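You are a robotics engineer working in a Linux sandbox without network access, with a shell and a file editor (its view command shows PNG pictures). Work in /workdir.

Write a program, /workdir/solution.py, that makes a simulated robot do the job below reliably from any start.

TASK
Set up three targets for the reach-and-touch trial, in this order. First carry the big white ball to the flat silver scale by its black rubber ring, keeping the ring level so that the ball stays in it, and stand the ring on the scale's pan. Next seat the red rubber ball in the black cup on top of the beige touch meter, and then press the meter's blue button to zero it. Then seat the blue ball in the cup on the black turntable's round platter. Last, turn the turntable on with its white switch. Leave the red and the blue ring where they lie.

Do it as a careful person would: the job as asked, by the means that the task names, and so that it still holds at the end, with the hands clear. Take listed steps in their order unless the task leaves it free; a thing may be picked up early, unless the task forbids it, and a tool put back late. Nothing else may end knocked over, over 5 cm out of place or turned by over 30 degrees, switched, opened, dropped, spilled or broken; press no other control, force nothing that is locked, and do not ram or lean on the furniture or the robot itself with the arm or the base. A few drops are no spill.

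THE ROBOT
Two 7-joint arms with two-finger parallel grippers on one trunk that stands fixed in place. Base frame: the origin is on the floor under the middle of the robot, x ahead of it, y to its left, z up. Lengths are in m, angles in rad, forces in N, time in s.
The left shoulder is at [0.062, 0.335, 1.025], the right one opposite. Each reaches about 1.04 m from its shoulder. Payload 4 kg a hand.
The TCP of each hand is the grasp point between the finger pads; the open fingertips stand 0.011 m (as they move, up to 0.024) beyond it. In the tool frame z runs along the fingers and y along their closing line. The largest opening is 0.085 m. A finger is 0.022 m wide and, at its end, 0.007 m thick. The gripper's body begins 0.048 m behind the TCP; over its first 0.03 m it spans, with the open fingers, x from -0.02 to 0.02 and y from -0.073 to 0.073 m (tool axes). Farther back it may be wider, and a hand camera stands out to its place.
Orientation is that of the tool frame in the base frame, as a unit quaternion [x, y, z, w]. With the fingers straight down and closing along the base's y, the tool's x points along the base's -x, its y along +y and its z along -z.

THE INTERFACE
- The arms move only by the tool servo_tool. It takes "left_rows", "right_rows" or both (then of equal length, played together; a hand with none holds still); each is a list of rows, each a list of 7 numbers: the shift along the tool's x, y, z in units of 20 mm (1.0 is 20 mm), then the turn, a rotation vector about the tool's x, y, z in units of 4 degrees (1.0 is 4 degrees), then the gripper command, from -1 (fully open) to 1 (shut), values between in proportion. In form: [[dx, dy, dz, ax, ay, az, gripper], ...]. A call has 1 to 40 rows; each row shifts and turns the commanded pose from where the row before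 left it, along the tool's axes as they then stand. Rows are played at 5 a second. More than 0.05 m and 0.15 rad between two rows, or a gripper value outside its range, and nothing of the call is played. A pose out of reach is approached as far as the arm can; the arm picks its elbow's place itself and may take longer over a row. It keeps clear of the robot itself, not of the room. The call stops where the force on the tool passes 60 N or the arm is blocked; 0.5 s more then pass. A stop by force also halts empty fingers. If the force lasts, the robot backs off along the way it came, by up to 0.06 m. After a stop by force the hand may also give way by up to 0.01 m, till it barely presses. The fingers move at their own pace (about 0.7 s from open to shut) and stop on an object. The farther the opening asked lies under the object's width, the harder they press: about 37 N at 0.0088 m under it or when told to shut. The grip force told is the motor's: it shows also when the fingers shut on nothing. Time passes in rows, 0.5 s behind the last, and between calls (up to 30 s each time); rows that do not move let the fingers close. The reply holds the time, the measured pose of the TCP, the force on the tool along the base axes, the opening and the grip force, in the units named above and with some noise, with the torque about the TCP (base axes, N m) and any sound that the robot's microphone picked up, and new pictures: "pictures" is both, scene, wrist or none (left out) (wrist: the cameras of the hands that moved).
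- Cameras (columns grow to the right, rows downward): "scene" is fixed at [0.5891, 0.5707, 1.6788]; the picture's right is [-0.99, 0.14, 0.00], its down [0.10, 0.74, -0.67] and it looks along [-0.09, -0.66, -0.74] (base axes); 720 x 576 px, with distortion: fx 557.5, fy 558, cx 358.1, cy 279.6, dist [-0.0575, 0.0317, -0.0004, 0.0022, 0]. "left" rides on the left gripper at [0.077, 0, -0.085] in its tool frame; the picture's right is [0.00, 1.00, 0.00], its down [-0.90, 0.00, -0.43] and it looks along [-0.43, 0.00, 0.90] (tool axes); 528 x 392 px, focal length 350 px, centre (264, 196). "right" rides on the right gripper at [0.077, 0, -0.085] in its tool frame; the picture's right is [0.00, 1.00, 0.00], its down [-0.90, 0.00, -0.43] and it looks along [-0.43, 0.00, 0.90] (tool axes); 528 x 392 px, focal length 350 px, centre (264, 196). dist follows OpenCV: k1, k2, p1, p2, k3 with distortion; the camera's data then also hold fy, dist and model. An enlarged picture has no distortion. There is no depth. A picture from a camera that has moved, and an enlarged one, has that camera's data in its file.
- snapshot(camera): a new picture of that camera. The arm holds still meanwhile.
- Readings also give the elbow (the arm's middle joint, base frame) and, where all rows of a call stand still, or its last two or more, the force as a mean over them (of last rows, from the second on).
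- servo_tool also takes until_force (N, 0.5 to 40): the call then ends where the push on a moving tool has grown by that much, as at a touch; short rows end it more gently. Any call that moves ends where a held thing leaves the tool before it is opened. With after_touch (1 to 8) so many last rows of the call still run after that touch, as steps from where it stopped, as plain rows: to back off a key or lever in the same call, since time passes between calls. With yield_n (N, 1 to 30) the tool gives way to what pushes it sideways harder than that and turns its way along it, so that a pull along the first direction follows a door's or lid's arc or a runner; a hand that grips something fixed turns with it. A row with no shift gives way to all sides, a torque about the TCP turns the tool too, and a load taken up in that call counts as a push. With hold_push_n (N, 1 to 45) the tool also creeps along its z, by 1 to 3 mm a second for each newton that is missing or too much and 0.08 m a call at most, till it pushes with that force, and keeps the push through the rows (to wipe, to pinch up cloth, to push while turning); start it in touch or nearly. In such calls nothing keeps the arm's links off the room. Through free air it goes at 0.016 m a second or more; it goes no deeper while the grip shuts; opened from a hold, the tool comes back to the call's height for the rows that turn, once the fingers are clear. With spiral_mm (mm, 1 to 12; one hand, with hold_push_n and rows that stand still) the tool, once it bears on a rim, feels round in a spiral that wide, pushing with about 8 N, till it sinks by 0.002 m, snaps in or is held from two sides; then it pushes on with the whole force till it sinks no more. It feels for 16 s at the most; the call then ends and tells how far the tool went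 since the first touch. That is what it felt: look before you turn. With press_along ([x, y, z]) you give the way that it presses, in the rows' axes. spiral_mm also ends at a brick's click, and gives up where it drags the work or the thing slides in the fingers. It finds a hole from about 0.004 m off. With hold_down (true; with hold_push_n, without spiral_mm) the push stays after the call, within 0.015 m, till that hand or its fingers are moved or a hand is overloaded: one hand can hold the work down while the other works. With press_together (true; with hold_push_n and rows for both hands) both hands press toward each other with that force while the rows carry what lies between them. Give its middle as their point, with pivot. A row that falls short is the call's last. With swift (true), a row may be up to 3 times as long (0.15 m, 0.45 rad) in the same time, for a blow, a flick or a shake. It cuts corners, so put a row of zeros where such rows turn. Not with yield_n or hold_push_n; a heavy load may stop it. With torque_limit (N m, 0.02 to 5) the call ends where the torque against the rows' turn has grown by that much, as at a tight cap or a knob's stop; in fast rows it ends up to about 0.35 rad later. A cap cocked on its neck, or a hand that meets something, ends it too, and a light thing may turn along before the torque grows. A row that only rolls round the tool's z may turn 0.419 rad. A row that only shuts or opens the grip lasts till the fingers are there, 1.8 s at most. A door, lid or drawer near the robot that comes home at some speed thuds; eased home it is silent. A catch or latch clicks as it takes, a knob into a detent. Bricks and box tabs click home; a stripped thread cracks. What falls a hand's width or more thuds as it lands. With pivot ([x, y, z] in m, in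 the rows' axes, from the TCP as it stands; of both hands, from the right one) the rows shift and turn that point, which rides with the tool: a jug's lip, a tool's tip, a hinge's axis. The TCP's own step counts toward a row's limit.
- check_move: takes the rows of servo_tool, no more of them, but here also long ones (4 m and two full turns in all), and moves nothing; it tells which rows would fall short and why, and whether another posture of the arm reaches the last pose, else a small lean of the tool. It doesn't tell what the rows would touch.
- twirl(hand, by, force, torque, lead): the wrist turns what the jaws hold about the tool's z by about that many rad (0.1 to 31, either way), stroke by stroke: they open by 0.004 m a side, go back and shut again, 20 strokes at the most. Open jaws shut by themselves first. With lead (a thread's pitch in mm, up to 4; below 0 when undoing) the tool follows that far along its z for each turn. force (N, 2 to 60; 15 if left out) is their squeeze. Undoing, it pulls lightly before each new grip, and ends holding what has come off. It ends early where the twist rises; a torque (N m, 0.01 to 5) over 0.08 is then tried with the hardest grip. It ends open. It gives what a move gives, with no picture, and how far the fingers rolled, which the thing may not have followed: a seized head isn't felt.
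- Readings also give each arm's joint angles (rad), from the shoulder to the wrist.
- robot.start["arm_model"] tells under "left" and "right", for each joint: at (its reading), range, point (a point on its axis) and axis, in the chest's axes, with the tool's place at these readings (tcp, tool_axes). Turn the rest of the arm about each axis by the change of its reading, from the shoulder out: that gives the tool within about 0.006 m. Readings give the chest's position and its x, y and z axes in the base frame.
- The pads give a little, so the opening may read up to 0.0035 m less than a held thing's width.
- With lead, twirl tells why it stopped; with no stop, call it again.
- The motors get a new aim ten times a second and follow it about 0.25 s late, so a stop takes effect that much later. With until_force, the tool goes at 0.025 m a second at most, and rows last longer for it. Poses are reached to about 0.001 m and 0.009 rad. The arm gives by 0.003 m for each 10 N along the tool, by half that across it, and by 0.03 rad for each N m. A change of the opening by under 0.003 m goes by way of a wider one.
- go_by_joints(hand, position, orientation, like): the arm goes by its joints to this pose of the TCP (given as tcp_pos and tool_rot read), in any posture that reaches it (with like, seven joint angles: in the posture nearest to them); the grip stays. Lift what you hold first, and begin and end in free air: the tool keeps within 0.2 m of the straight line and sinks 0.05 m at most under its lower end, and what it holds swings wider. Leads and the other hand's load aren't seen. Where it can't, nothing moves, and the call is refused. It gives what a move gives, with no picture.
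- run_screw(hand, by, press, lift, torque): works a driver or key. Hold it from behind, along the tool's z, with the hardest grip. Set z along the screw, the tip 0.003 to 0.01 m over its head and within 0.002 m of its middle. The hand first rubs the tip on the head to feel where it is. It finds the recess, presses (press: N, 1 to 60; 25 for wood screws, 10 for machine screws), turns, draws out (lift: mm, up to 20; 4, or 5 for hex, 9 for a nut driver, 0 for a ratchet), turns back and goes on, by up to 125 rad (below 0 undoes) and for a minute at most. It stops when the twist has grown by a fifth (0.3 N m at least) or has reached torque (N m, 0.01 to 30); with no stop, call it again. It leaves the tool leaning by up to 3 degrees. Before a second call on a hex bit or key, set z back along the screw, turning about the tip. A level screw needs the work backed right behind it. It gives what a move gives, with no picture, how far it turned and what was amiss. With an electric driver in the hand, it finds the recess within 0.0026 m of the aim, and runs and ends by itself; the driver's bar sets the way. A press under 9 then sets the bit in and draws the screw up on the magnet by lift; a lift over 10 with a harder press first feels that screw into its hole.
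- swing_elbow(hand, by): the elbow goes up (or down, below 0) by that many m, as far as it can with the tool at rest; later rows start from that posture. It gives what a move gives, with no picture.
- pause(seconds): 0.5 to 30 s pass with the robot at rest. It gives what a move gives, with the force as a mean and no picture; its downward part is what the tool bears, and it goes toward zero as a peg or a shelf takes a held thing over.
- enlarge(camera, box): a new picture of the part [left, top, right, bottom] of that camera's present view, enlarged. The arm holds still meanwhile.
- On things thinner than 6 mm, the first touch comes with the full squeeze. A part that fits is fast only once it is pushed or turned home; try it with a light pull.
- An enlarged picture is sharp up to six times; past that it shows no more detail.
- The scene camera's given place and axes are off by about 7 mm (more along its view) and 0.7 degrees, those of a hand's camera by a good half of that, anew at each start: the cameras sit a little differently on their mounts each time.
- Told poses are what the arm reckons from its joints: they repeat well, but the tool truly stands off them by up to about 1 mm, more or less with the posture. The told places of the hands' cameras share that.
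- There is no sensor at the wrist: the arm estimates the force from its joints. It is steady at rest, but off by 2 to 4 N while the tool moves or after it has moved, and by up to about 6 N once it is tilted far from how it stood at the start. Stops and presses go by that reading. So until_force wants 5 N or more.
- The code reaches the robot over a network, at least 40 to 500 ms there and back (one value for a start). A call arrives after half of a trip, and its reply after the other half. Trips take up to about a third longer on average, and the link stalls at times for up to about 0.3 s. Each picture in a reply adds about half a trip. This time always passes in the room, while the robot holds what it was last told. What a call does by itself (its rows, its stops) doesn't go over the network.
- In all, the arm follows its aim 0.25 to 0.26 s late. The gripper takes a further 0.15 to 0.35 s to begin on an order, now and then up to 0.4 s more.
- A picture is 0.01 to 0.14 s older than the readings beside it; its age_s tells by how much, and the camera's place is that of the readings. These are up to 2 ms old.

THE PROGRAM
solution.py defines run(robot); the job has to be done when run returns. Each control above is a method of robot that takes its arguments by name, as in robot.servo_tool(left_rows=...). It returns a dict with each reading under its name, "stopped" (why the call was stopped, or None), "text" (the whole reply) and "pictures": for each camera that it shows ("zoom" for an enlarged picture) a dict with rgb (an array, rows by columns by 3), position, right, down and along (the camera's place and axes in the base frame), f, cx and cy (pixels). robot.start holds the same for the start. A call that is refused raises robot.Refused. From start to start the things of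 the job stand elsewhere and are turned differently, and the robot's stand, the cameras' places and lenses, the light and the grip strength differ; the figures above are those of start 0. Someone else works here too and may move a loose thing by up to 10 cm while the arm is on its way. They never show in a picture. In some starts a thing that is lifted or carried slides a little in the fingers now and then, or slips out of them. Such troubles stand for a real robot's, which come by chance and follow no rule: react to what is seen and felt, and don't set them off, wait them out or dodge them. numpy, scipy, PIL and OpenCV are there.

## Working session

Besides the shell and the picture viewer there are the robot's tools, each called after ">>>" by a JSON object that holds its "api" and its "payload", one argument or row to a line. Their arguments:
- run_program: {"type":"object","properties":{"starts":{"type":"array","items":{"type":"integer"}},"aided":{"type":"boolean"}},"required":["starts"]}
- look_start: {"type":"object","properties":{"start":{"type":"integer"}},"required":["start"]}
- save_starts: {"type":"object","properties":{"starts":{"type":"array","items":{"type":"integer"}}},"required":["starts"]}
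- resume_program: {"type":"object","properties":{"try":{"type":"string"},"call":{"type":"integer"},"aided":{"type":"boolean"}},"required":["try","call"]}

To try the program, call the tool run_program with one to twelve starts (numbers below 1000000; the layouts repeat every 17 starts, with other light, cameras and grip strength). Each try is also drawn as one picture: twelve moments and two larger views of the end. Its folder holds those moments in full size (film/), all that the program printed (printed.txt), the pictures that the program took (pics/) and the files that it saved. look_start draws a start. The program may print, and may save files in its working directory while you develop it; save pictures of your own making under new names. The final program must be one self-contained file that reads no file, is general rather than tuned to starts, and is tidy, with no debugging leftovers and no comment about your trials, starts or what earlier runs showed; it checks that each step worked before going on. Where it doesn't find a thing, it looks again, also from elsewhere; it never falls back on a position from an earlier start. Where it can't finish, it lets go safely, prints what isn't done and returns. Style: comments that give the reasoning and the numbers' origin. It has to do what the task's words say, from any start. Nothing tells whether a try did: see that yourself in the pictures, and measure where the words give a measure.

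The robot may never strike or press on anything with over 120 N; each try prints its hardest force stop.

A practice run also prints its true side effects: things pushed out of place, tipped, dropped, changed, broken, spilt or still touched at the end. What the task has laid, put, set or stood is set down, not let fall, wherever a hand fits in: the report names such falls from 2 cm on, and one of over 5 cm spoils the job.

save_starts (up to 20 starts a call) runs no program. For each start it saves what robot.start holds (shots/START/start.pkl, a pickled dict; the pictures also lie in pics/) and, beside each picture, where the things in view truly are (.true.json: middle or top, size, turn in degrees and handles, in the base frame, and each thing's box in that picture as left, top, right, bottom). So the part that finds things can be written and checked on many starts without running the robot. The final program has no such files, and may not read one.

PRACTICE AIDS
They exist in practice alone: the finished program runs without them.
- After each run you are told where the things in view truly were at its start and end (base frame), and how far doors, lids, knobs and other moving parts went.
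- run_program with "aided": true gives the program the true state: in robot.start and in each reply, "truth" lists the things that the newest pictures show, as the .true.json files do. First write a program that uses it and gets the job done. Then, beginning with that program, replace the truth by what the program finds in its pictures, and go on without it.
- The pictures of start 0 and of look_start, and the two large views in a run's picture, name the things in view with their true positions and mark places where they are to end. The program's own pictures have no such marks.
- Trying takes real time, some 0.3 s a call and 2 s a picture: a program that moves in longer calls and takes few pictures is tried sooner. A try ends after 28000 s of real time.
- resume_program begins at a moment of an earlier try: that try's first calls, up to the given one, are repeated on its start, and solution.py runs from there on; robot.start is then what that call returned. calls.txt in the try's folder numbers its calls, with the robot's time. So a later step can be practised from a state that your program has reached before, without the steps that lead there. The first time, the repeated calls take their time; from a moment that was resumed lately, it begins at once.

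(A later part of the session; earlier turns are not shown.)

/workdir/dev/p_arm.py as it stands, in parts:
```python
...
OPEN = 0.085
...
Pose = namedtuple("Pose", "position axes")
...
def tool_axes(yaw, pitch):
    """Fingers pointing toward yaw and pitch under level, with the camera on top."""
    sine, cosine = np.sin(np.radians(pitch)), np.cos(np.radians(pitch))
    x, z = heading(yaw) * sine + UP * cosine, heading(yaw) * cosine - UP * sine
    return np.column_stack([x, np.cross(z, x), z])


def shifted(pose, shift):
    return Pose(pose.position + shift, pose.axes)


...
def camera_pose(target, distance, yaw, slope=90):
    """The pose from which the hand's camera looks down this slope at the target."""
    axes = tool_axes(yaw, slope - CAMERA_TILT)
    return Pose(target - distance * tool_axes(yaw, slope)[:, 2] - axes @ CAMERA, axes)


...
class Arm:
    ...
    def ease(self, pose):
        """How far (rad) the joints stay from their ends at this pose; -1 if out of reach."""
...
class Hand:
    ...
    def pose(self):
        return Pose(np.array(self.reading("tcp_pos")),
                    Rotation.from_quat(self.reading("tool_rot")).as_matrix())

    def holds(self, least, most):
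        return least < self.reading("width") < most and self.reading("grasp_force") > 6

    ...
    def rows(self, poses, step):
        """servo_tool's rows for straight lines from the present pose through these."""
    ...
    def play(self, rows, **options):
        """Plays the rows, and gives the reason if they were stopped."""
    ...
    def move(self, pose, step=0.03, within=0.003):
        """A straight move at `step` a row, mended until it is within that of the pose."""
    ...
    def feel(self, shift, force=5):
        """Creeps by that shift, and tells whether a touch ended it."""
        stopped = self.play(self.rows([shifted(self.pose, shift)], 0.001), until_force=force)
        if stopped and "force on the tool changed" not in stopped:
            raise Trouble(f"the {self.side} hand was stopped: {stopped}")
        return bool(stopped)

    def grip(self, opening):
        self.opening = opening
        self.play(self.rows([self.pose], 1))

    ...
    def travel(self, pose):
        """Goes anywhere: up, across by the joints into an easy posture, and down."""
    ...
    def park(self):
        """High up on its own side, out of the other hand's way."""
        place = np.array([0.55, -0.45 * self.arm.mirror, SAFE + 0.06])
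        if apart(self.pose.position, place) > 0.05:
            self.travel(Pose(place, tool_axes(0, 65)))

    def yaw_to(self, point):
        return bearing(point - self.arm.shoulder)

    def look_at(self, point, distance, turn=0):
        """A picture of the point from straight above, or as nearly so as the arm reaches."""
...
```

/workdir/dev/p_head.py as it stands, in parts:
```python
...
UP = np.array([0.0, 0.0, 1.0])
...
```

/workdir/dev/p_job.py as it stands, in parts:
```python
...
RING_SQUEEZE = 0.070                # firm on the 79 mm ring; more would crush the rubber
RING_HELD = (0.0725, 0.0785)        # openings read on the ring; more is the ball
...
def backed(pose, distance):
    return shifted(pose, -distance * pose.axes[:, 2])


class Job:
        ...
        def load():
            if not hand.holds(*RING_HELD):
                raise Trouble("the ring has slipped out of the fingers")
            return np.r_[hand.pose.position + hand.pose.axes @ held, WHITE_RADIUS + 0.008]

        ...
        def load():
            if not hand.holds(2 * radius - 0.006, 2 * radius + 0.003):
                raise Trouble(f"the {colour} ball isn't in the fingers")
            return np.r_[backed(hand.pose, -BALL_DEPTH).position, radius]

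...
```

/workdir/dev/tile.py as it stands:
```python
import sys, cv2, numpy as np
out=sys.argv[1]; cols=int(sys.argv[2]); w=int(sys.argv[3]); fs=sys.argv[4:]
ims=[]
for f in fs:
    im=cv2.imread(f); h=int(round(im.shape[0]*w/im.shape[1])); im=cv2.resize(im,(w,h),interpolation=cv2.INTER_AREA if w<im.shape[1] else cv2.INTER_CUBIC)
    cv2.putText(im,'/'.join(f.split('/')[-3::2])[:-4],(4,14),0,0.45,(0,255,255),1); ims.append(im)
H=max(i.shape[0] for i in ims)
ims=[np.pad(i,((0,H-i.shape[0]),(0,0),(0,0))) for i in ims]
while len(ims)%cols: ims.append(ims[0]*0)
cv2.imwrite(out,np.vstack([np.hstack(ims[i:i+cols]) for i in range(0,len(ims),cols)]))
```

View /workdir/runs/010_start101/film.png

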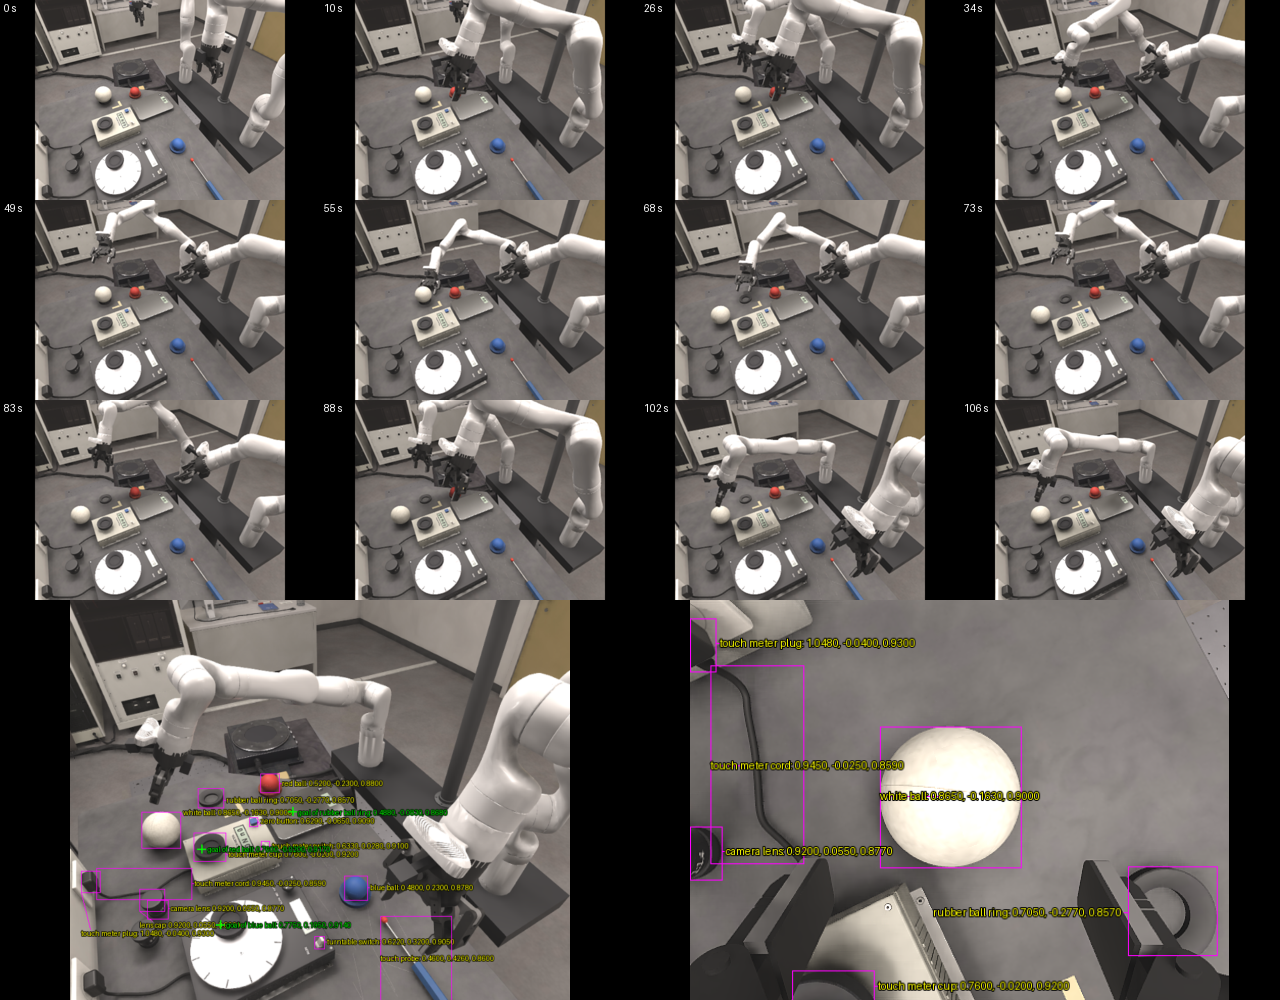

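```bash
cd /workdir && for r in runs/010_*; do echo $r $(grep -h "^LEVEL" $r/log.txt | cut -c1-14) $(grep -h "^RING" $r/log.txt) $(grep -A1 -B2 "^RING" $r/log.txt | grep -o "truth white.*\|F\[[^]]*\]") $(grep -h "^DOWN" $r/log.txt | head -1); done; cat runs/010_start101/calls.txt | sed -n 30,40p; cat runs/010_start101/printed.txt | head; R=runs/010_start105/pics;  python dev/tile.py dev/v.png 3 528 $R/003_left.png $R/006_right.png $R/008_right.png $R/012_left.png $R/015_right.png $R/025_right.png
```

```text
runs/010_start101 LEVEL 0.000192 RING 0.006 [0.0008 0.0001 0.0004] 0.0745 10.6 F[0.2, -0.1, 2.6] truth white ball [ 0.71 -0.27 0.902] -> [ 0.713 -0.267 0.905] F[0.8, 1.3, -0.5]
runs/010_start102 LEVEL 0.000292 RING 0.006 [-0.0003 0.0001 0.0001] 0.076 11.7 F[2.1, -1.4, -1.6] truth white ball [ 0.76 -0.32 0.902] -> [ 0.761 -0.317 0.905] F[2.4, -0.1, -2.6] DOWN True [-0.0001 -0.0007 -0.0001]
runs/010_start103 LEVEL -0.00030 RING 0.006 [-0.0008 -0.0006 0.0003] 0.0744 20.5 F[-0.5, -2.0, 1.2] truth white ball [ 0.71 -0.27 0.902] -> [ 0.712 -0.266 0.905] F[0.1, -1.5, -1.1] DOWN True [-0. -0.0006 -0. ]
runs/010_start104 LEVEL 0.000392 RING 0.006 [-0.0002 -0.0008 0.0008] 0.0736 10.4 F[1.7, -1.6, -0.2] truth white ball [ 0.66 -0.37 0.902] -> [ 0.662 -0.367 0.905] F[3.2, 0.1, -1.5] DOWN True [ 0.0003 -0.0008 0.001 ]
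runs/010_start105
runs/010_start106 LEVEL 0.000292 RING 0.006 [ 0.0004 -0.0001 0.0004] 0.0752 11.0 F[0.0, 0.9, 0.6] truth white ball [ 0.71 -0.32 0.902] -> [ 0.713 -0.317 0.905] F[-1.3, 0.0, 0.1] DOWN True [-0.0003 -0.0005 0.0005]
runs/010_start107 LEVEL -0.00030 RING 0.006 [-0.0003 -0.0001 0.0002] 0.0747 10.9 F[-2.0, 2.1, -0.7] truth white ball [ 0.66 -0.27 0.902] -> [ 0.662 -0.267 0.905] F[-2.9, 1.0, -1.2] DOWN True [-0.0007 -0.0001 0.0003]
runs/010_start108 LEVEL -0.00040 RING 0.006 [-0.0003 0.0003 0. ] 0.0757 14.1 F[-2.5, 1.5, 0.9] truth white ball [ 0.76 -0.27 0.902] -> [ 0.762 -0.267 0.905] F[-2.3, 2.4, -0.9] DOWN True [-0.0004 -0.001 -0.0003]
runs/010_start109 LEVEL 9.298925 RING 0.006 [0.0002 0.0002 0. ] 0.0753 19.4 F[-1.4, -1.4, 1.1] truth white ball [ 0.71 -0.32 0.902] -> [ 0.713 -0.318 0.905] F[0.1, -0.3, -0.2] DOWN True [-0. -0.0006 0.0003]
runs/010_start110 LEVEL -0.00030 RING 0.006 [-0.0008 -0. 0.0002] 0.0745 18.5 F[0.0, 2.3, -1.8] truth white ball [ 0.71 -0.32 0.902] -> [ 0.711 -0.316 0.905] F[0.7, -0.6, -3.7] DOWN True [-0.0003 -0.001 -0. ]
runs/010_start111 LEVEL 0.000292 RING 0.006 [-0.0002 -0.0008 -0.0001] 0.0745 14.5 F[-1.8, 0.2, 0.5] truth white ball [ 0.66 -0.27 0.902] -> [ 0.663 -0.268 0.905] F[-1.5, -0.8, -1.4] DOWN True [-0. -0.0001 0.0001]
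runs/010_start112 LEVEL -0.00040 RING 0.006 [ 0.0005 -0.0003 0.0001] 0.0749 13.6 F[-0.3, 0.8, -1.0] truth white ball [ 0.76 -0.32 0.902] -> [ 0.763 -0.318 0.905] F[-0.7, 2.5, -1.8] DOWN True [-0.0002 -0.0003 -0.0004]
30 71.1 s servo_tool
31 72.7 s servo_tool
32 73.5 s servo_tool
33 78.3 s go_by_joints
34 79.0 s servo_tool
35 79.1 s snapshot
36 80.1 s servo_tool
37 82.5 s go_by_joints
38 83.2 s servo_tool
39 83.3 s snapshot
40 88.4 s go_by_joints
Trying to stand the white ball's ring on the scale: the right hand was stopped: stopped in row 4 (right hand): the held thing left the tool; the commanded pose is now the measured one
Trying to stand the white ball's ring on the scale: the right hand was stopped: the pose is out of reach
The right hand isn't clear: the right hand was stopped: the pose is out of reach
Trying to stand the white ball's ring on the scale: the right hand was stopped: the pose is out of reach
The right hand isn't clear: the right hand was stopped: the pose is out of reach
Not done:
```

View /workdir/dev/v.png

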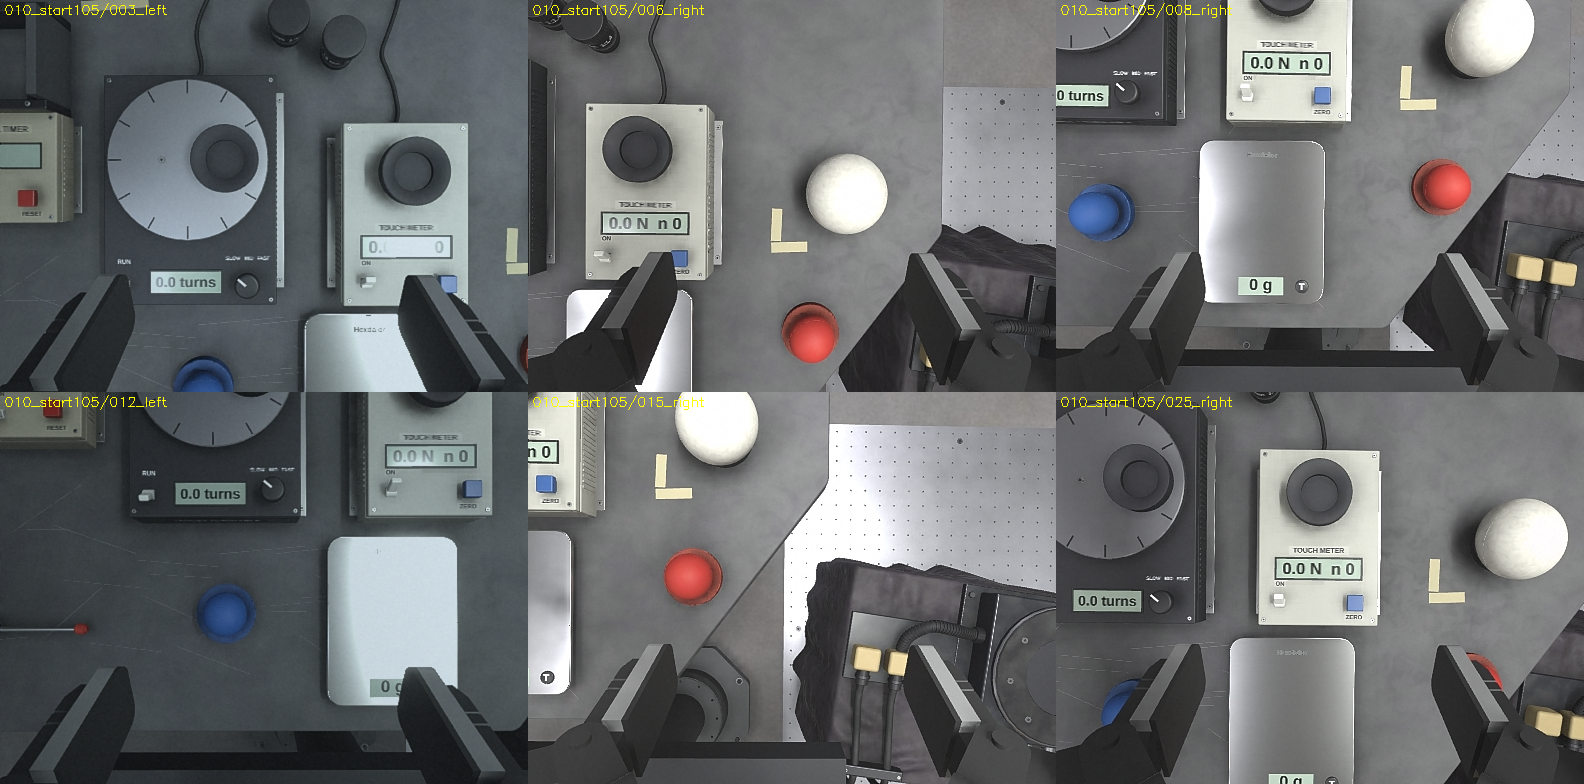

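```bash
cd /workdir && cp solution.py dev/sol_010.py && cat > dev/mkexp.sh <<'EOF'
#!/bin/bash
# builds solution.py from the parts with an experiment's run(); $1 = experiment file
cd /workdir; cat dev/p_head.py dev/p_see.py dev/p_arm.py dev/p_job.py $1 dev/trailer.py > solution.py
python -c "import ast;ast.parse(open('solution.py').read())"
EOF
chmod +x dev/mkexp.sh; cat > dev/x1.py <<'EOF'

def run(robot):
    print(list(robot.start.keys()))
    if 'arm_model' not in robot.start:
        import pickle
        robot.start['arm_model'] = pickle.load(open('/workdir/shots/16/start.pkl','rb'))['arm_model']
    job = Job(robot); h = job.right; h.opening = RING_SQUEEZE
    robot.snapshot(camera='right'); robot.enlarge(camera='scene', box=[130, 200, 280, 320])
    robot.pause(seconds=4)
    for i in range(6):
        h.play(h.rows([shifted(h.pose, 0.01*UP)], 0.012))
        robot.snapshot(camera='right'); robot.enlarge(camera='scene', box=[130, 200, 280, 320])
        if not h.holds(*RING_HELD): break
EOF
dev/mkexp.sh dev/x1.py; ls shots
```

```text
0
1
10
11
12
13
14
15
16
2
3
4
5
6
7
8
9
```

>>> {"api": "resume_program", "payload": {
  "try": "runs/010_start101",
  "call": 26,
  "aided": true
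}}

```text
start 101: the program ran to its end; ended at 69 s after 6 calls; force stops 0; side effects: none; picture: runs/011_start101/film.png
truly, at the start (base frame, m): rubber ball ring middle [0.71, -0.27, 0.857], turned -90.0 degrees; bench scale pan top [0.488, -0.083, 0.868], turned -90.0 degrees; red ball middle [0.52, -0.23, 0.88], turned -90.0 degrees; touch meter seat top [0.76, -0.02, 0.917], turned -90.0 degrees; zero button middle [0.629, -0.065, 0.909], slid to -0.0 (shut 0.0, open 0.004); blue ball middle [0.48, 0.23, 0.878], turned -90.0 degrees; turntable cup top [0.775, 0.195, 0.914], turned -90.0 degrees; turntable switch middle [0.622, 0.32, 0.905], turned to -25.0 degrees (shut -25.0, open 25.0); rubber ball ring middle [0.48, 0.23, 0.857], turned -90.0 degrees; speed dial middle [0.628, 0.17, 0.91], turned to -50.0 degrees (shut -50.0, open 50.0); touch meter switch middle [0.633, 0.028, 0.91], turned to 25.0 degrees (shut -25.0, open 25.0); bench scale middle [0.47, -0.083, 0.859], turned -90.0 degrees
truly, at the end (base frame, m): rubber ball ring middle [0.707, -0.275, 0.857], turned -88.0 degrees; bench scale pan top [0.488, -0.083, 0.868], turned -90.0 degrees; red ball middle [0.52, -0.23, 0.88], turned -90.0 degrees; touch meter seat top [0.76, -0.02, 0.917], turned -90.0 degrees; zero button middle [0.629, -0.065, 0.909], slid to -0.0 (shut 0.0, open 0.004); blue ball middle [0.48, 0.23, 0.878], turned -90.0 degrees; turntable cup top [0.775, 0.195, 0.914], turned -90.0 degrees; turntable switch middle [0.622, 0.32, 0.905], turned to -25.0 degrees (shut -25.0, open 25.0); rubber ball ring middle [0.52, -0.23, 0.857], turned -90.0 degrees; white ball middle [0.86, -0.146, 0.9], turned 42.0 degrees; touch meter cup middle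 [0.76, -0.02, 0.92], slid to 0.0 (shut -0.001, open 0.006); bench scale middle [0.47, -0.083, 0.859], turned -90.0 degrees; touch meter switch middle [0.633, 0.028, 0.91], turned to 25.0 degrees (shut -25.0, open 25.0); bench scale tare button middle [0.384, -0.138, 0.869], slid to -0.0 (shut 0.0, open 0.002); rubber ball ring middle [0.48, 0.23, 0.857], turned -90.0 degrees; touch meter cord middle [0.945, -0.025, 0.859]
truly, parts that move: zero button slides from 0 (shut) to 4 (open) mm: -0 at the start, -0 to -0 on the way, -0 at the end; turntable switch turns from -25 (shut) to 25 (open) degrees: -25 at the start, -25 to -25 on the way, -25 at the end; speed dial turns from -50 (shut) to 50 (open) degrees: -50 at the start, -50 to -50 on the way, -50 at the end; touch meter switch turns from -25 (shut) to 25 (open) degrees: 25 at the start, 25 to 25 on the way, 25 at the end; turntable platter turns from 0 (shut) to 360 (open) degrees: 0 at the start, 0 to 0 on the way, 0 at the end; touch meter cup slides from -1 (shut) to 6 (open) mm: 0 at the start, 0 to 0 on the way, 0 at the end; bench scale tare button slides from 0 (shut) to 2 (open) mm: -0 at the start, -0 to -0 on the way, -0 at the end
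```

```bash
cd /workdir && sed 's/ q\[.*//' runs/011_start101/log.txt | cut -c1-250; ls runs/011_start101/pics/*.png | tail -8; python dev/tile.py dev/v.png 2 600 $(ls runs/011_start101/pics/*.png | tail -4)
```

```text
['stopped', 'text', 'time', 'left_tcp_pos', 'left_tool_rot', 'left_contact_force', 'left_moment', 'left_width', 'left_grasp_force', 'left_joint angles', 'left_elbow', 'right_tcp_pos', 'right_tool_rot', 'right_contact_force', 'right_moment', 'right_wi
  1 snapshot right
  2 enlarge scene
  3 pause r t66.6 p[0.6982, -0.2854, 0.8868] w0.0745 g10.2 F[0.8, -0.1, -0.4]
  4 servo r t68.4 p[0.6982, -0.2858, 0.8966] w0.0704 g0.0 F[1.6, 0.5, -0.1]
     > stopped in row 1 (right hand): the held thing left the tool; the commanded pose is now the measured one
      truth white ball [ 0.712 -0.266  0.924] -> [ 0.86  -0.146  0.9  ]
  5 snapshot right
  6 enlarge scene
runs/011_start101/pics/036_right.png
runs/011_start101/pics/037_zoom.png
runs/011_start101/pics/041_right.png
runs/011_start101/pics/042_zoom.png
```

View /workdir/dev/v.png

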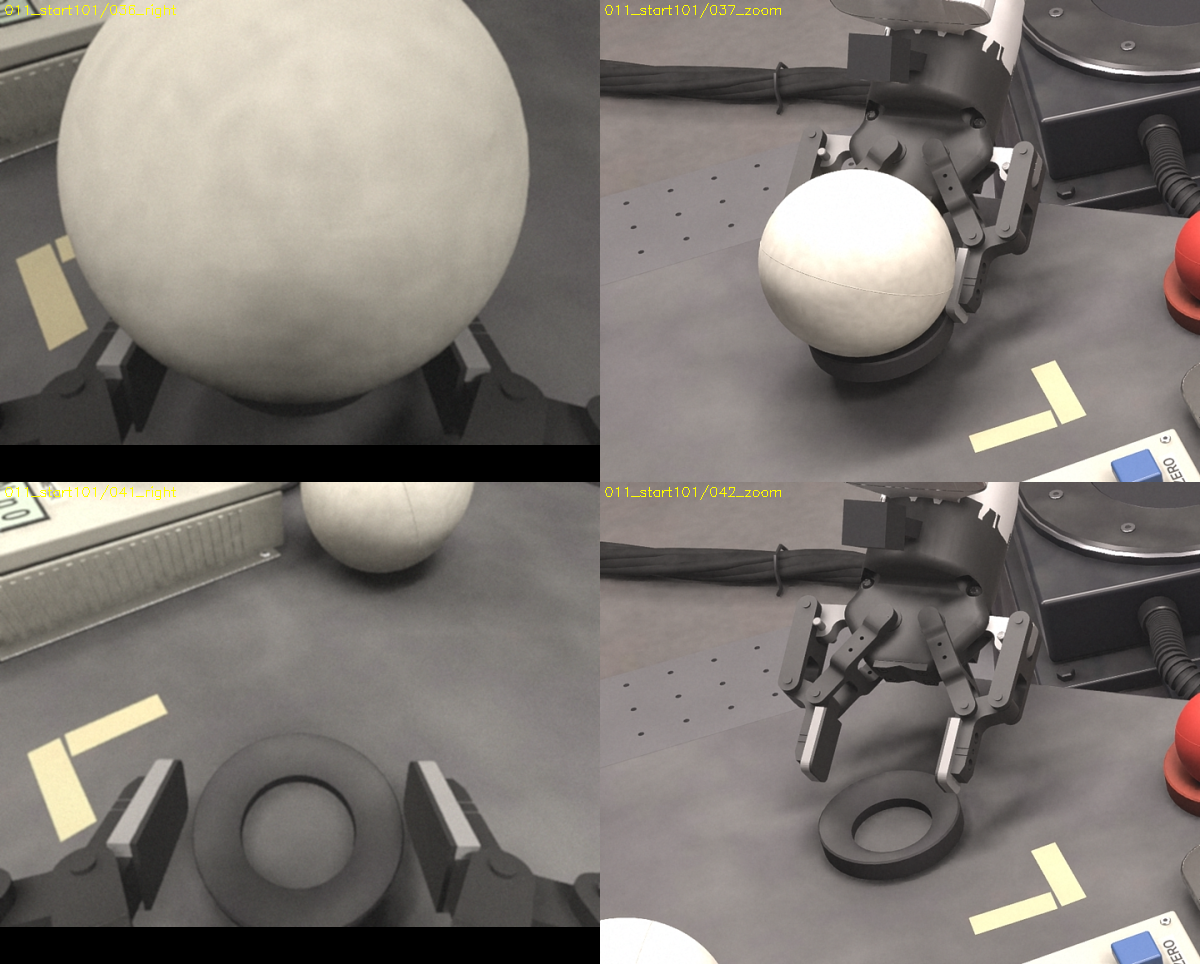

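```bash
cd /workdir && cat > dev/x1.py <<'EOF'

def run(robot):
    job = Job(robot); h = job.right; l = job.left
    def tr(r):
        for t in r.get('truth') or []:
            c = np.array(t.get('centre', t.get('top')))
            if t['name'] in ('white ball', 'rubber ball ring') and c[0] > 0.65: print('   T', {k: v for k, v in t.items() if k != 'box'})
    p = np.array([0.71, -0.27, 0.875])
    l.travel(camera_pose(p, 0.30, -60, 30) if l.arm.ease(camera_pose(p + 0.1*UP, 0.30, -60, 30)) > 9 else camera_pose(p, 0.45, -55, 55))
    h.reply = l.reply
    def pic():
        tr(robot.snapshot(camera='right')); tr(robot.enlarge(camera='left', box=[200, 140, 330, 240]))
    pic()
    h.grip(RING_SQUEEZE); pic()
    h.grip(0); pic()
    for i in range(3):
        h.play(h.rows([shifted(h.pose, 0.02*UP)], 0.012)); pic()
        if not h.holds(0.071, 0.08): break
EOF
dev/mkexp.sh dev/x1.py
```

```text
(no output)
```

>>> {"api": "resume_program", "payload": {
  "try": "runs/010_start101",
  "call": 24,
  "aided": true
}}

```text
start 101: the program ran to its end; ended at 69 s after 15 calls; force stops 0; side effects: none; picture: runs/012_start101/film.png
truly, at the start (base frame, m): rubber ball ring middle [0.71, -0.27, 0.857], turned -90.0 degrees; bench scale pan top [0.488, -0.083, 0.868], turned -90.0 degrees; red ball middle [0.52, -0.23, 0.88], turned -90.0 degrees; touch meter seat top [0.76, -0.02, 0.917], turned -90.0 degrees; zero button middle [0.629, -0.065, 0.909], slid to -0.0 (shut 0.0, open 0.004); blue ball middle [0.48, 0.23, 0.878], turned -90.0 degrees; turntable cup top [0.775, 0.195, 0.914], turned -90.0 degrees; turntable switch middle [0.622, 0.32, 0.905], turned to -25.0 degrees (shut -25.0, open 25.0); rubber ball ring middle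 [0.48, 0.23, 0.857], turned -90.0 degrees; speed dial middle [0.628, 0.17, 0.91], turned to -50.0 degrees (shut -50.0, open 50.0); touch meter switch middle [0.633, 0.028, 0.91], turned to 25.0 degrees (shut -25.0, open 25.0); bench scale middle [0.47, -0.083, 0.859], turned -90.0 degrees
truly, at the end (base frame, m): rubber ball ring middle [0.703, -0.28, 0.857], turned -90.0 degrees; bench scale pan top [0.488, -0.083, 0.868], turned -90.0 degrees; red ball middle [0.52, -0.23, 0.88], turned -90.0 degrees; touch meter seat top [0.76, -0.02, 0.917], turned -90.0 degrees; zero button middle [0.629, -0.065, 0.909], slid to -0.0 (shut 0.0, open 0.004); blue ball middle [0.48, 0.23, 0.878], turned -90.0 degrees; turntable cup top [0.775, 0.195, 0.914], turned -90.0 degrees; turntable switch middle [0.622, 0.32, 0.905], turned to -25.0 degrees (shut -25.0, open 25.0); rubber ball ring middle [0.52, -0.23, 0.857], turned -90.0 degrees; white ball middle [0.902, -0.151, 0.9], turned 152.0 degrees; touch meter switch middle [0.633, 0.028, 0.91], turned to 25.0 degrees (shut -25.0, open 25.0); touch meter cup middle [0.76, -0.02, 0.92], slid to 0.0 (shut -0.001, open 0.006); bench scale middle [0.47, -0.083, 0.859], turned -90.0 degrees; bench scale tare button middle [0.384, -0.138, 0.869], slid to -0.0 (shut 0.0, open 0.002); speed dial middle [0.628, 0.17, 0.91], turned to -50.0 degrees (shut -50.0, open 50.0); touch meter cord middle [0.945, -0.025, 0.859]
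truly, parts that move: zero button slides from 0 (shut) to 4 (open) mm: -0 at the start, -0 to -0 on the way, -0 at the end; turntable switch turns from -25 (shut) to 25 (open) degrees: -25 at the start, -25 to -25 on the way, -25 at the end; speed dial turns from -50 (shut) to 50 (open) degrees: -50 at the start, -50 to -50 on the way, -50 at the end; touch meter switch turns from -25 (shut) to 25 (open) degrees: 25 at the start, 25 to 25 on the way, 25 at the end; turntable platter turns from 0 (shut) to 360 (open) degrees: 0 at the start, 0 to 0 on the way, 0 at the end; touch meter cup slides from -1 (shut) to 6 (open) mm: 0 at the start, 0 to 0 on the way, 0 at the end; bench scale tare button slides from 0 (shut) to 2 (open) mm: -0 at the start, -0 to -0 on the way, -0 at the end
```

```bash
cd /workdir && sed 's/ q\[.*//' runs/012_start101/log.txt | cut -c1-250;  python dev/tile.py dev/v.png 3 520 $(ls runs/012_start101/pics/*zoom.png | head -6)
```

```text
  1 go_by l t62.5 p[0.5824, -0.0884, 1.1345] w0.0853 g0.0 F[-1.7, -0.9, 0.5]
  2 snapshot right
   T {'name': 'rubber ball ring', 'centre': [0.71, -0.27, 0.857], 'size': [0.079, 0.079, 0.014], 'yaw': -90.0, 'tilt': 0, 'foot_top_z': [0.85, 0.864]}
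   T {'name': 'white ball', 'centre': [0.71, -0.27, 0.902], 'size': [0.1, 0.1, 0.1], 'yaw': -90.0, 'tilt': 0, 'foot_top_z': [0.852, 0.952]}
  3 enlarge left
   T {'name': 'rubber ball ring', 'centre': [0.71, -0.27, 0.857], 'size': [0.079, 0.079, 0.014], 'yaw': -90.0, 'tilt': 0, 'foot_top_z': [0.85, 0.864]}
   T {'name': 'white ball', 'centre': [0.71, -0.27, 0.902], 'size': [0.1, 0.1, 0.1], 'yaw': -90.0, 'tilt': 0, 'foot_top_z': [0.852, 0.952]}
  4 servo r t64.0 p[0.699, -0.2858, 0.8669] w0.0748 g11.2 F[-0.2, 0.0, -0.1]
      truth white ball [ 0.71  -0.27   0.902] -> [ 0.713 -0.267  0.905]
  5 snapshot right
   T {'name': 'rubber ball ring', 'centre': [0.711, -0.269, 0.857], 'size': [0.079, 0.079, 0.014], 'yaw': -90.0, 'tilt': 0, 'foot_top_z': [0.85, 0.864]}
   T {'name': 'white ball', 'centre': [0.713, -0.267, 0.905], 'size': [0.1, 0.1, 0.1], 'yaw': -90.0, 'tilt': 2, 'foot_top_z': [0.852, 0.957]}
  6 enlarge left
   T {'name': 'rubber ball ring', 'centre': [0.711, -0.269, 0.857], 'size': [0.079, 0.079, 0.014], 'yaw': -90.0, 'tilt': 0, 'foot_top_z': [0.85, 0.864]}
   T {'name': 'white ball', 'centre': [0.713, -0.267, 0.905], 'size': [0.1, 0.1, 0.1], 'yaw': -90.0, 'tilt': 2, 'foot_top_z': [0.852, 0.957]}
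  7 servo r t65.4 p[0.6991, -0.2858, 0.8669] w0.0748 g26.7 F[0.9, -0.4, -0.5]
  8 snapshot right
   T {'name': 'rubber ball ring', 'centre': [0.711, -0.269, 0.857], 'size': [0.079, 0.079, 0.014], 'yaw': -90.0, 'tilt': 0, 'foot_top_z': [0.85, 0.864]}
   T {'name': 'white ball', 'centre': [0.713, -0.267, 0.905], 'size': [0.1, 0.1, 0.1], 'yaw': -90.0, 'tilt': 2, 'foot_top_z': [0.853, 0.956]}
  9 enlarge left
   T {'name': 'rubber ball ring', 'centre': [0.711, -0.269, 0.857], 'size': [0.079, 0.079, 0.014], 'yaw': -90.0, 'tilt': 0, 'foot_top_z': [0.85, 0.864]}
   T {'name': 'white ball', 'centre': [0.713, -0.267, 0.905], 'size': [0.1, 0.1, 0.1], 'yaw': -90.0, 'tilt': 2, 'foot_top_z': [0.853, 0.956]}
  10 servo r t66.5 p[0.6984, -0.2858, 0.887] w0.0748 g26.7 F[0.6, 0.2, -1.5]
      truth white ball [ 0.713 -0.267  0.905] -> [ 0.712 -0.267  0.925]
  11 snapshot right
   T {'name': 'rubber ball ring', 'centre': [0.71, -0.269, 0.877], 'size': [0.079, 0.079, 0.014], 'yaw': -90.0, 'tilt': 0, 'foot_top_z': [0.87, 0.884]}
   T {'name': 'white ball', 'centre': [0.712, -0.267, 0.925], 'size': [0.1, 0.1, 0.1], 'yaw': -90.0, 'tilt': 2, 'foot_top_z': [0.873, 0.976]}
  12 enlarge left
   T {'name': 'rubber ball ring', 'centre': [0.71, -0.269, 0.877], 'size': [0.079, 0.079, 0.014], 'yaw': -90.0, 'tilt': 0, 'foot_top_z': [0.87, 0.884]}
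   T {'name': 'white ball', 'centre': [0.712, -0.267, 0.925], 'size': [0.1, 0.1, 0.1], 'yaw': -90.0, 'tilt': 2, 'foot_top_z': [0.873, 0.976]}
  13 servo r t68.6 p[0.698, -0.2854, 0.9069] w0.0 g21.1 F[0.9, -0.1, -0.7]
     > stopped in row 2 (right hand): the held thing left the tool; the commanded pose is now the measured one
      truth white ball [ 0.712 -0.267  0.925] -> [ 0.902 -0.151  0.9  ]
  14 snapshot right
   T {'name': 'rubber ball ring', 'centre': [0.703, -0.28, 0.857], 'size': [0.079, 0.079, 0.014], 'yaw': -90.0, 'tilt': 0, 'foot_top_z': [0.85, 0.864]}
   T {'name': 'white ball', 'centre': [0.902, -0.151, 0.9], 'size': [0.1, 0.1, 0.1], 'yaw': 152.0, 'tilt': 62, 'foot_top_z': [0.815, 0.985]}
  15 enlarge left
   T {'name': 'rubber ball ring', 'centre': [0.703, -0.28, 0.857], 'size': [0.079, 0.079, 0.014], 'yaw': -90.0, 'tilt': 0, 'foot_top_z': [0.85, 0.864]}
   T {'name': 'white ball', 'centre': [0.902, -0.151, 0.9], 'size': [0.1, 0.1, 0.1], 'yaw': 152.0, 'tilt': 62, 'foot_top_z': [0.815, 0.985]}
```

View /workdir/dev/v.png

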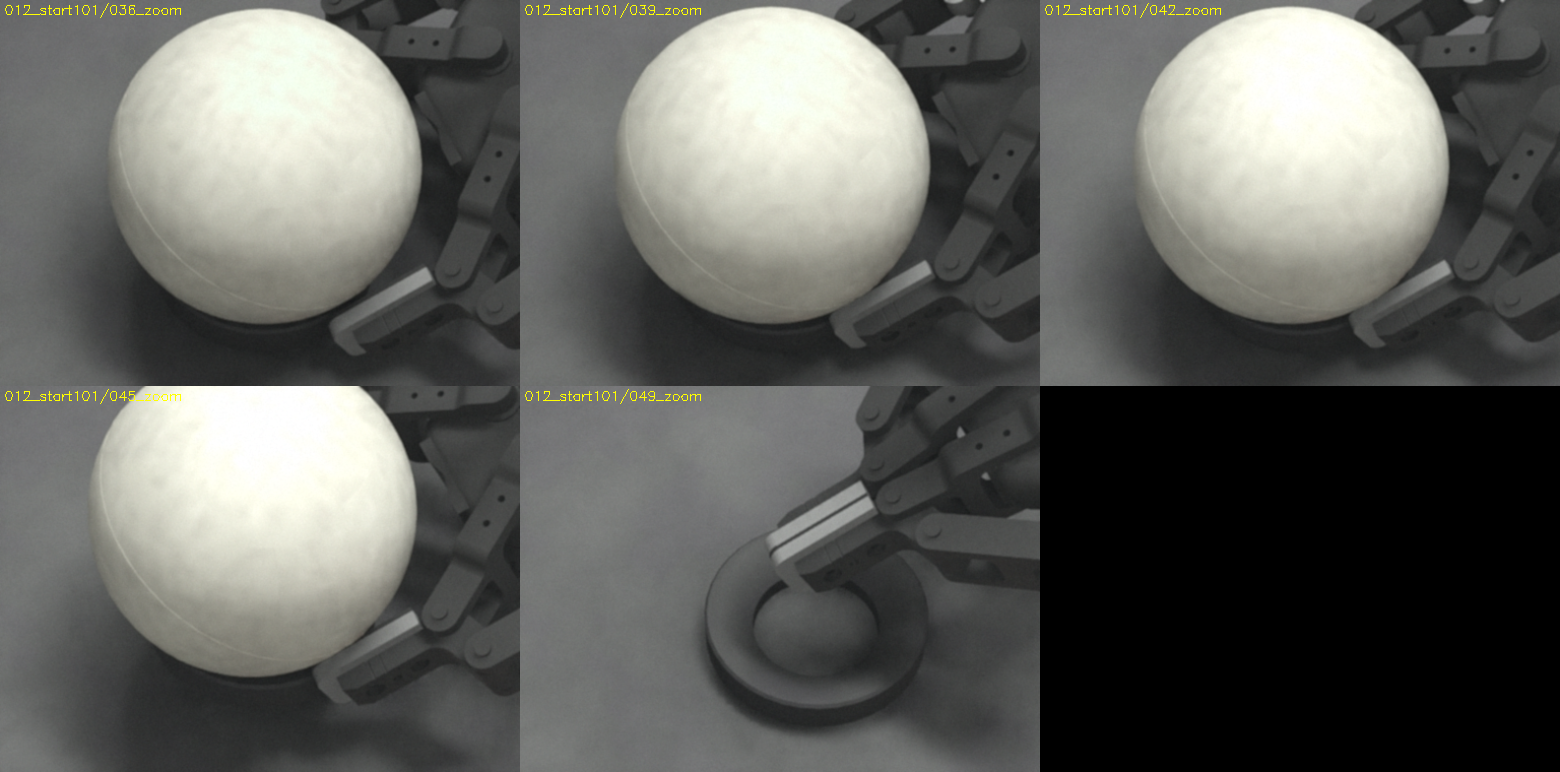

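```bash
cd /workdir && cat > dev/x1.py <<'EOF'

def run(robot):
    job = Job(robot); h = job.right; l = job.left
    def tr():
        r = robot.snapshot(camera='right')
        for t in r.get('truth') or []:
            if t['name'] == 'white ball': print('   T', t['centre']); return np.array(t['centre'])
    l.park(); h.reply = l.reply
    h.look_at(np.array([0.865, -0.163, 0.9]), 0.28); b = tr()
    axes = tool_axes(h.yaw_to(b), 62)
    print(h.arm.ease(Pose(b - 0.037*axes[:, 2], axes)))
    for push, sq in ((5, 0.078), (12, 0.0)):
        h.move(Pose(b - 0.06*axes[:, 2], axes), within=0.001); b = tr()
        h.move(Pose(b - 0.043*axes[:, 2], axes), within=0.001); tr()
        h.feel(0.012*axes[:, 2], push); print((b - h.pose.position) @ axes); tr()
        h.grip(sq); tr()
        h.play(h.rows([shifted(h.pose, 0.008*UP)], 0.002)); tr()
        h.play(h.rows([shifted(h.pose, -0.006*UP)], 0.002)); b = tr()
        h.grip(OPEN); h.move(backed(h.pose, 0.02)); b = tr()
EOF
dev/mkexp.sh dev/x1.py
```

```text
(no output)
```

>>> {"api": "resume_program", "payload": {
  "try": "runs/010_start101",
  "call": 32,
  "aided": true
}}

```text
start 101: the program ran to its end; ended at 110 s after 37 calls; force stops 0; side effects: white ball is still touched; picture: runs/013_start101/film.png
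truly, at the start (base frame, m): rubber ball ring middle [0.71, -0.27, 0.857], turned -90.0 degrees; bench scale pan top [0.488, -0.083, 0.868], turned -90.0 degrees; red ball middle [0.52, -0.23, 0.88], turned -90.0 degrees; touch meter seat top [0.76, -0.02, 0.917], turned -90.0 degrees; zero button middle [0.629, -0.065, 0.909], slid to -0.0 (shut 0.0, open 0.004); blue ball middle [0.48, 0.23, 0.878], turned -90.0 degrees; turntable cup top [0.775, 0.195, 0.914], turned -90.0 degrees; turntable switch middle [0.622, 0.32, 0.905], turned to -25.0 degrees (shut -25.0, open 25.0); rubber ball ring middle [0.48, 0.23, 0.857], turned -90.0 degrees; speed dial middle [0.628, 0.17, 0.91], turned to -50.0 degrees (shut -50.0, open 50.0); touch meter switch middle [0.633, 0.028, 0.91], turned to 25.0 degrees (shut -25.0, open 25.0); bench scale middle [0.47, -0.083, 0.859], turned -90.0 degrees
truly, at the end (base frame, m): rubber ball ring middle [0.705, -0.277, 0.857], turned -90.0 degrees; bench scale pan top [0.488, -0.083, 0.868], turned -90.0 degrees; red ball middle [0.52, -0.23, 0.88], turned -90.0 degrees; touch meter seat top [0.76, -0.02, 0.917], turned -90.0 degrees; zero button middle [0.629, -0.065, 0.909], slid to -0.0 (shut 0.0, open 0.004); blue ball middle [0.48, 0.23, 0.878], turned -90.0 degrees; turntable cup top [0.775, 0.195, 0.914], turned -90.0 degrees; turntable switch middle [0.622, 0.32, 0.905], turned to -25.0 degrees (shut -25.0, open 25.0); white ball middle [0.861, -0.165, 0.918], turned 74.0 degrees; touch meter cup middle [0.76, -0.02, 0.92], slid to 0.0 (shut -0.001, open 0.006); touch meter cord middle [0.945, -0.025, 0.859]; touch meter plug middle [1.048, -0.04, 0.93], turned -90.0 degrees; lens cap middle [0.92, 0.055, 0.902], turned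 -88.0 degrees; camera lens middle [0.92, 0.055, 0.877], turned -88.0 degrees; touch meter switch middle [0.633, 0.028, 0.91], turned to 25.0 degrees (shut -25.0, open 25.0); touch probe middle [0.46, 0.426, 0.86], turned -90.0 degrees
truly, parts that move: zero button slides from 0 (shut) to 4 (open) mm: -0 at the start, -0 to -0 on the way, -0 at the end; turntable switch turns from -25 (shut) to 25 (open) degrees: -25 at the start, -25 to -25 on the way, -25 at the end; speed dial turns from -50 (shut) to 50 (open) degrees: -50 at the start, -50 to -50 on the way, -50 at the end; touch meter switch turns from -25 (shut) to 25 (open) degrees: 25 at the start, 25 to 25 on the way, 25 at the end; touch meter cup slides from -1 (shut) to 6 (open) mm: 0 at the start, 0 to 0 on the way, 0 at the end; bench scale tare button slides from 0 (shut) to 2 (open) mm: -0 at the start, -0 to -0 on the way, -0 at the end
```

```bash
cd /workdir && sed 's/ q\[.*//' runs/013_start101/log.txt | grep -v snapshot | cut -c1-150;  python dev/tile.py dev/v.png 3 520 $(ls runs/013_start101/pics/*right.png | tail -15 | sed -n '1p;3p;4p;6p;12p;15p')
```

```text
  1 go_by l t78.2 p[0.5503, 0.4502, 1.1501] w0.0853 g0.0 F[-1.3, -0.8, 0.6]
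  2 go_by r t83.0 p[0.8043, -0.176, 1.0899] w0.0853 g0.1 F[0.6, -0.2, 1.4]
  3 servo r t83.9 p[0.8044, -0.1767, 1.0617] w0.0853 g0.0 F[0.2, 0.1, 0.4]
   T [0.865, -0.163, 0.9]
0.4444859099660388
  6 servo r t85.6 p[0.8361, -0.1677, 0.9533] w0.0853 g0.1 F[0.2, 1.1, 0.3]
  7 servo r t86.4 p[0.838, -0.1691, 0.9526] w0.0853 g0.1 F[0.2, 0.3, 0.3]
   T [0.865, -0.163, 0.9]
  9 servo r t87.4 p[0.8459, -0.1666, 0.9384] w0.0853 g0.0 F[0.7, -0.5, -0.7]
   T [0.865, -0.163, 0.9]
  11 servo r t91.0 p[0.8508, -0.1664, 0.9304] w0.0857 g0.3 F[0.4, -0.3, 1.7]
     > stopped in row 12 (right hand): the force on the tool changed by as much as was asked; the commanded pose now lies on the row's line, as far al
[-0.0014 -0.0004  0.0337]
   T [0.867, -0.163, 0.9]
  13 servo r t92.2 p[0.8496, -0.1662, 0.9304] w0.0857 g24.8 F[1.0, -0.6, 3.3]
   T [0.866, -0.163, 0.9]
  15 servo r t94.0 p[0.8498, -0.1659, 0.9379] w0.0857 g24.9 F[1.3, -1.0, 1.3]
      truth white ball [ 0.866 -0.163  0.9  ] -> [ 0.867 -0.163  0.907]
   T [0.867, -0.163, 0.907]
  17 servo r t95.5 p[0.8501, -0.1659, 0.932] w0.0857 g25.1 F[0.6, 0.1, 1.1]
      truth white ball [ 0.867 -0.163  0.907] -> [ 0.867 -0.163  0.901]
   T [0.867, -0.163, 0.901]
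  19 servo r t96.9 p[0.85, -0.1658, 0.932] w0.0853 g0.1 F[0.8, -0.4, 1.4]
  20 servo r t97.6 p[0.8409, -0.1684, 0.9479] w0.0853 g0.1 F[0.9, -0.2, -0.6]
   T [0.867, -0.163, 0.9]
  22 servo r t98.5 p[0.8394, -0.1696, 0.9547] w0.0853 g0.1 F[0.9, -0.9, 0.0]
  23 servo r t99.4 p[0.8394, -0.1679, 0.9529] w0.0853 g0.0 F[1.9, 0.0, 1.6]
   T [0.867, -0.163, 0.9]
  25 servo r t100.4 p[0.8472, -0.1667, 0.9376] w0.0853 g0.1 F[1.0, 0.8, 1.1]
   T [0.867, -0.163, 0.9]
  27 servo r t103.6 p[0.8532, -0.1658, 0.9304] w0.0857 g0.2 F[-2.3, 1.3, 4.8]
[-0.0018  0.0001  0.0335]
   T [0.869, -0.163, 0.9]
  29 servo r t104.9 p[0.853, -0.1659, 0.9304] w0.0857 g25.2 F[-0.2, 0.6, 5.4]
   T [0.869, -0.163, 0.9]
  31 servo r t106.5 p[0.853, -0.1663, 0.9351] w0.0857 g25.7 F[-0.6, 0.4, 0.5]
      truth white ball [ 0.869 -0.163  0.9  ] -> [ 0.869 -0.163  0.904]
   T [0.869, -0.163, 0.904]
  33 servo r t108.0 p[0.8532, -0.1661, 0.9305] w0.0857 g25.3 F[0.7, 0.0, 1.5]
      truth white ball [ 0.869 -0.163  0.904] -> [ 0.869 -0.163  0.9  ]
   T [0.869, -0.163, 0.9]
  35 servo r t109.4 p[0.853, -0.1661, 0.93] w0.086 g0.3 F[0.5, 0.0, 1.6]
  36 servo r t110.3 p[0.844, -0.1683, 0.9471] w0.086 g0.2 F[0.4, 1.3, 1.5]
      truth white ball [ 0.869 -0.163  0.9  ] -> [ 0.861 -0.165  0.917]
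   T [0.861, -0.165, 0.918]
```

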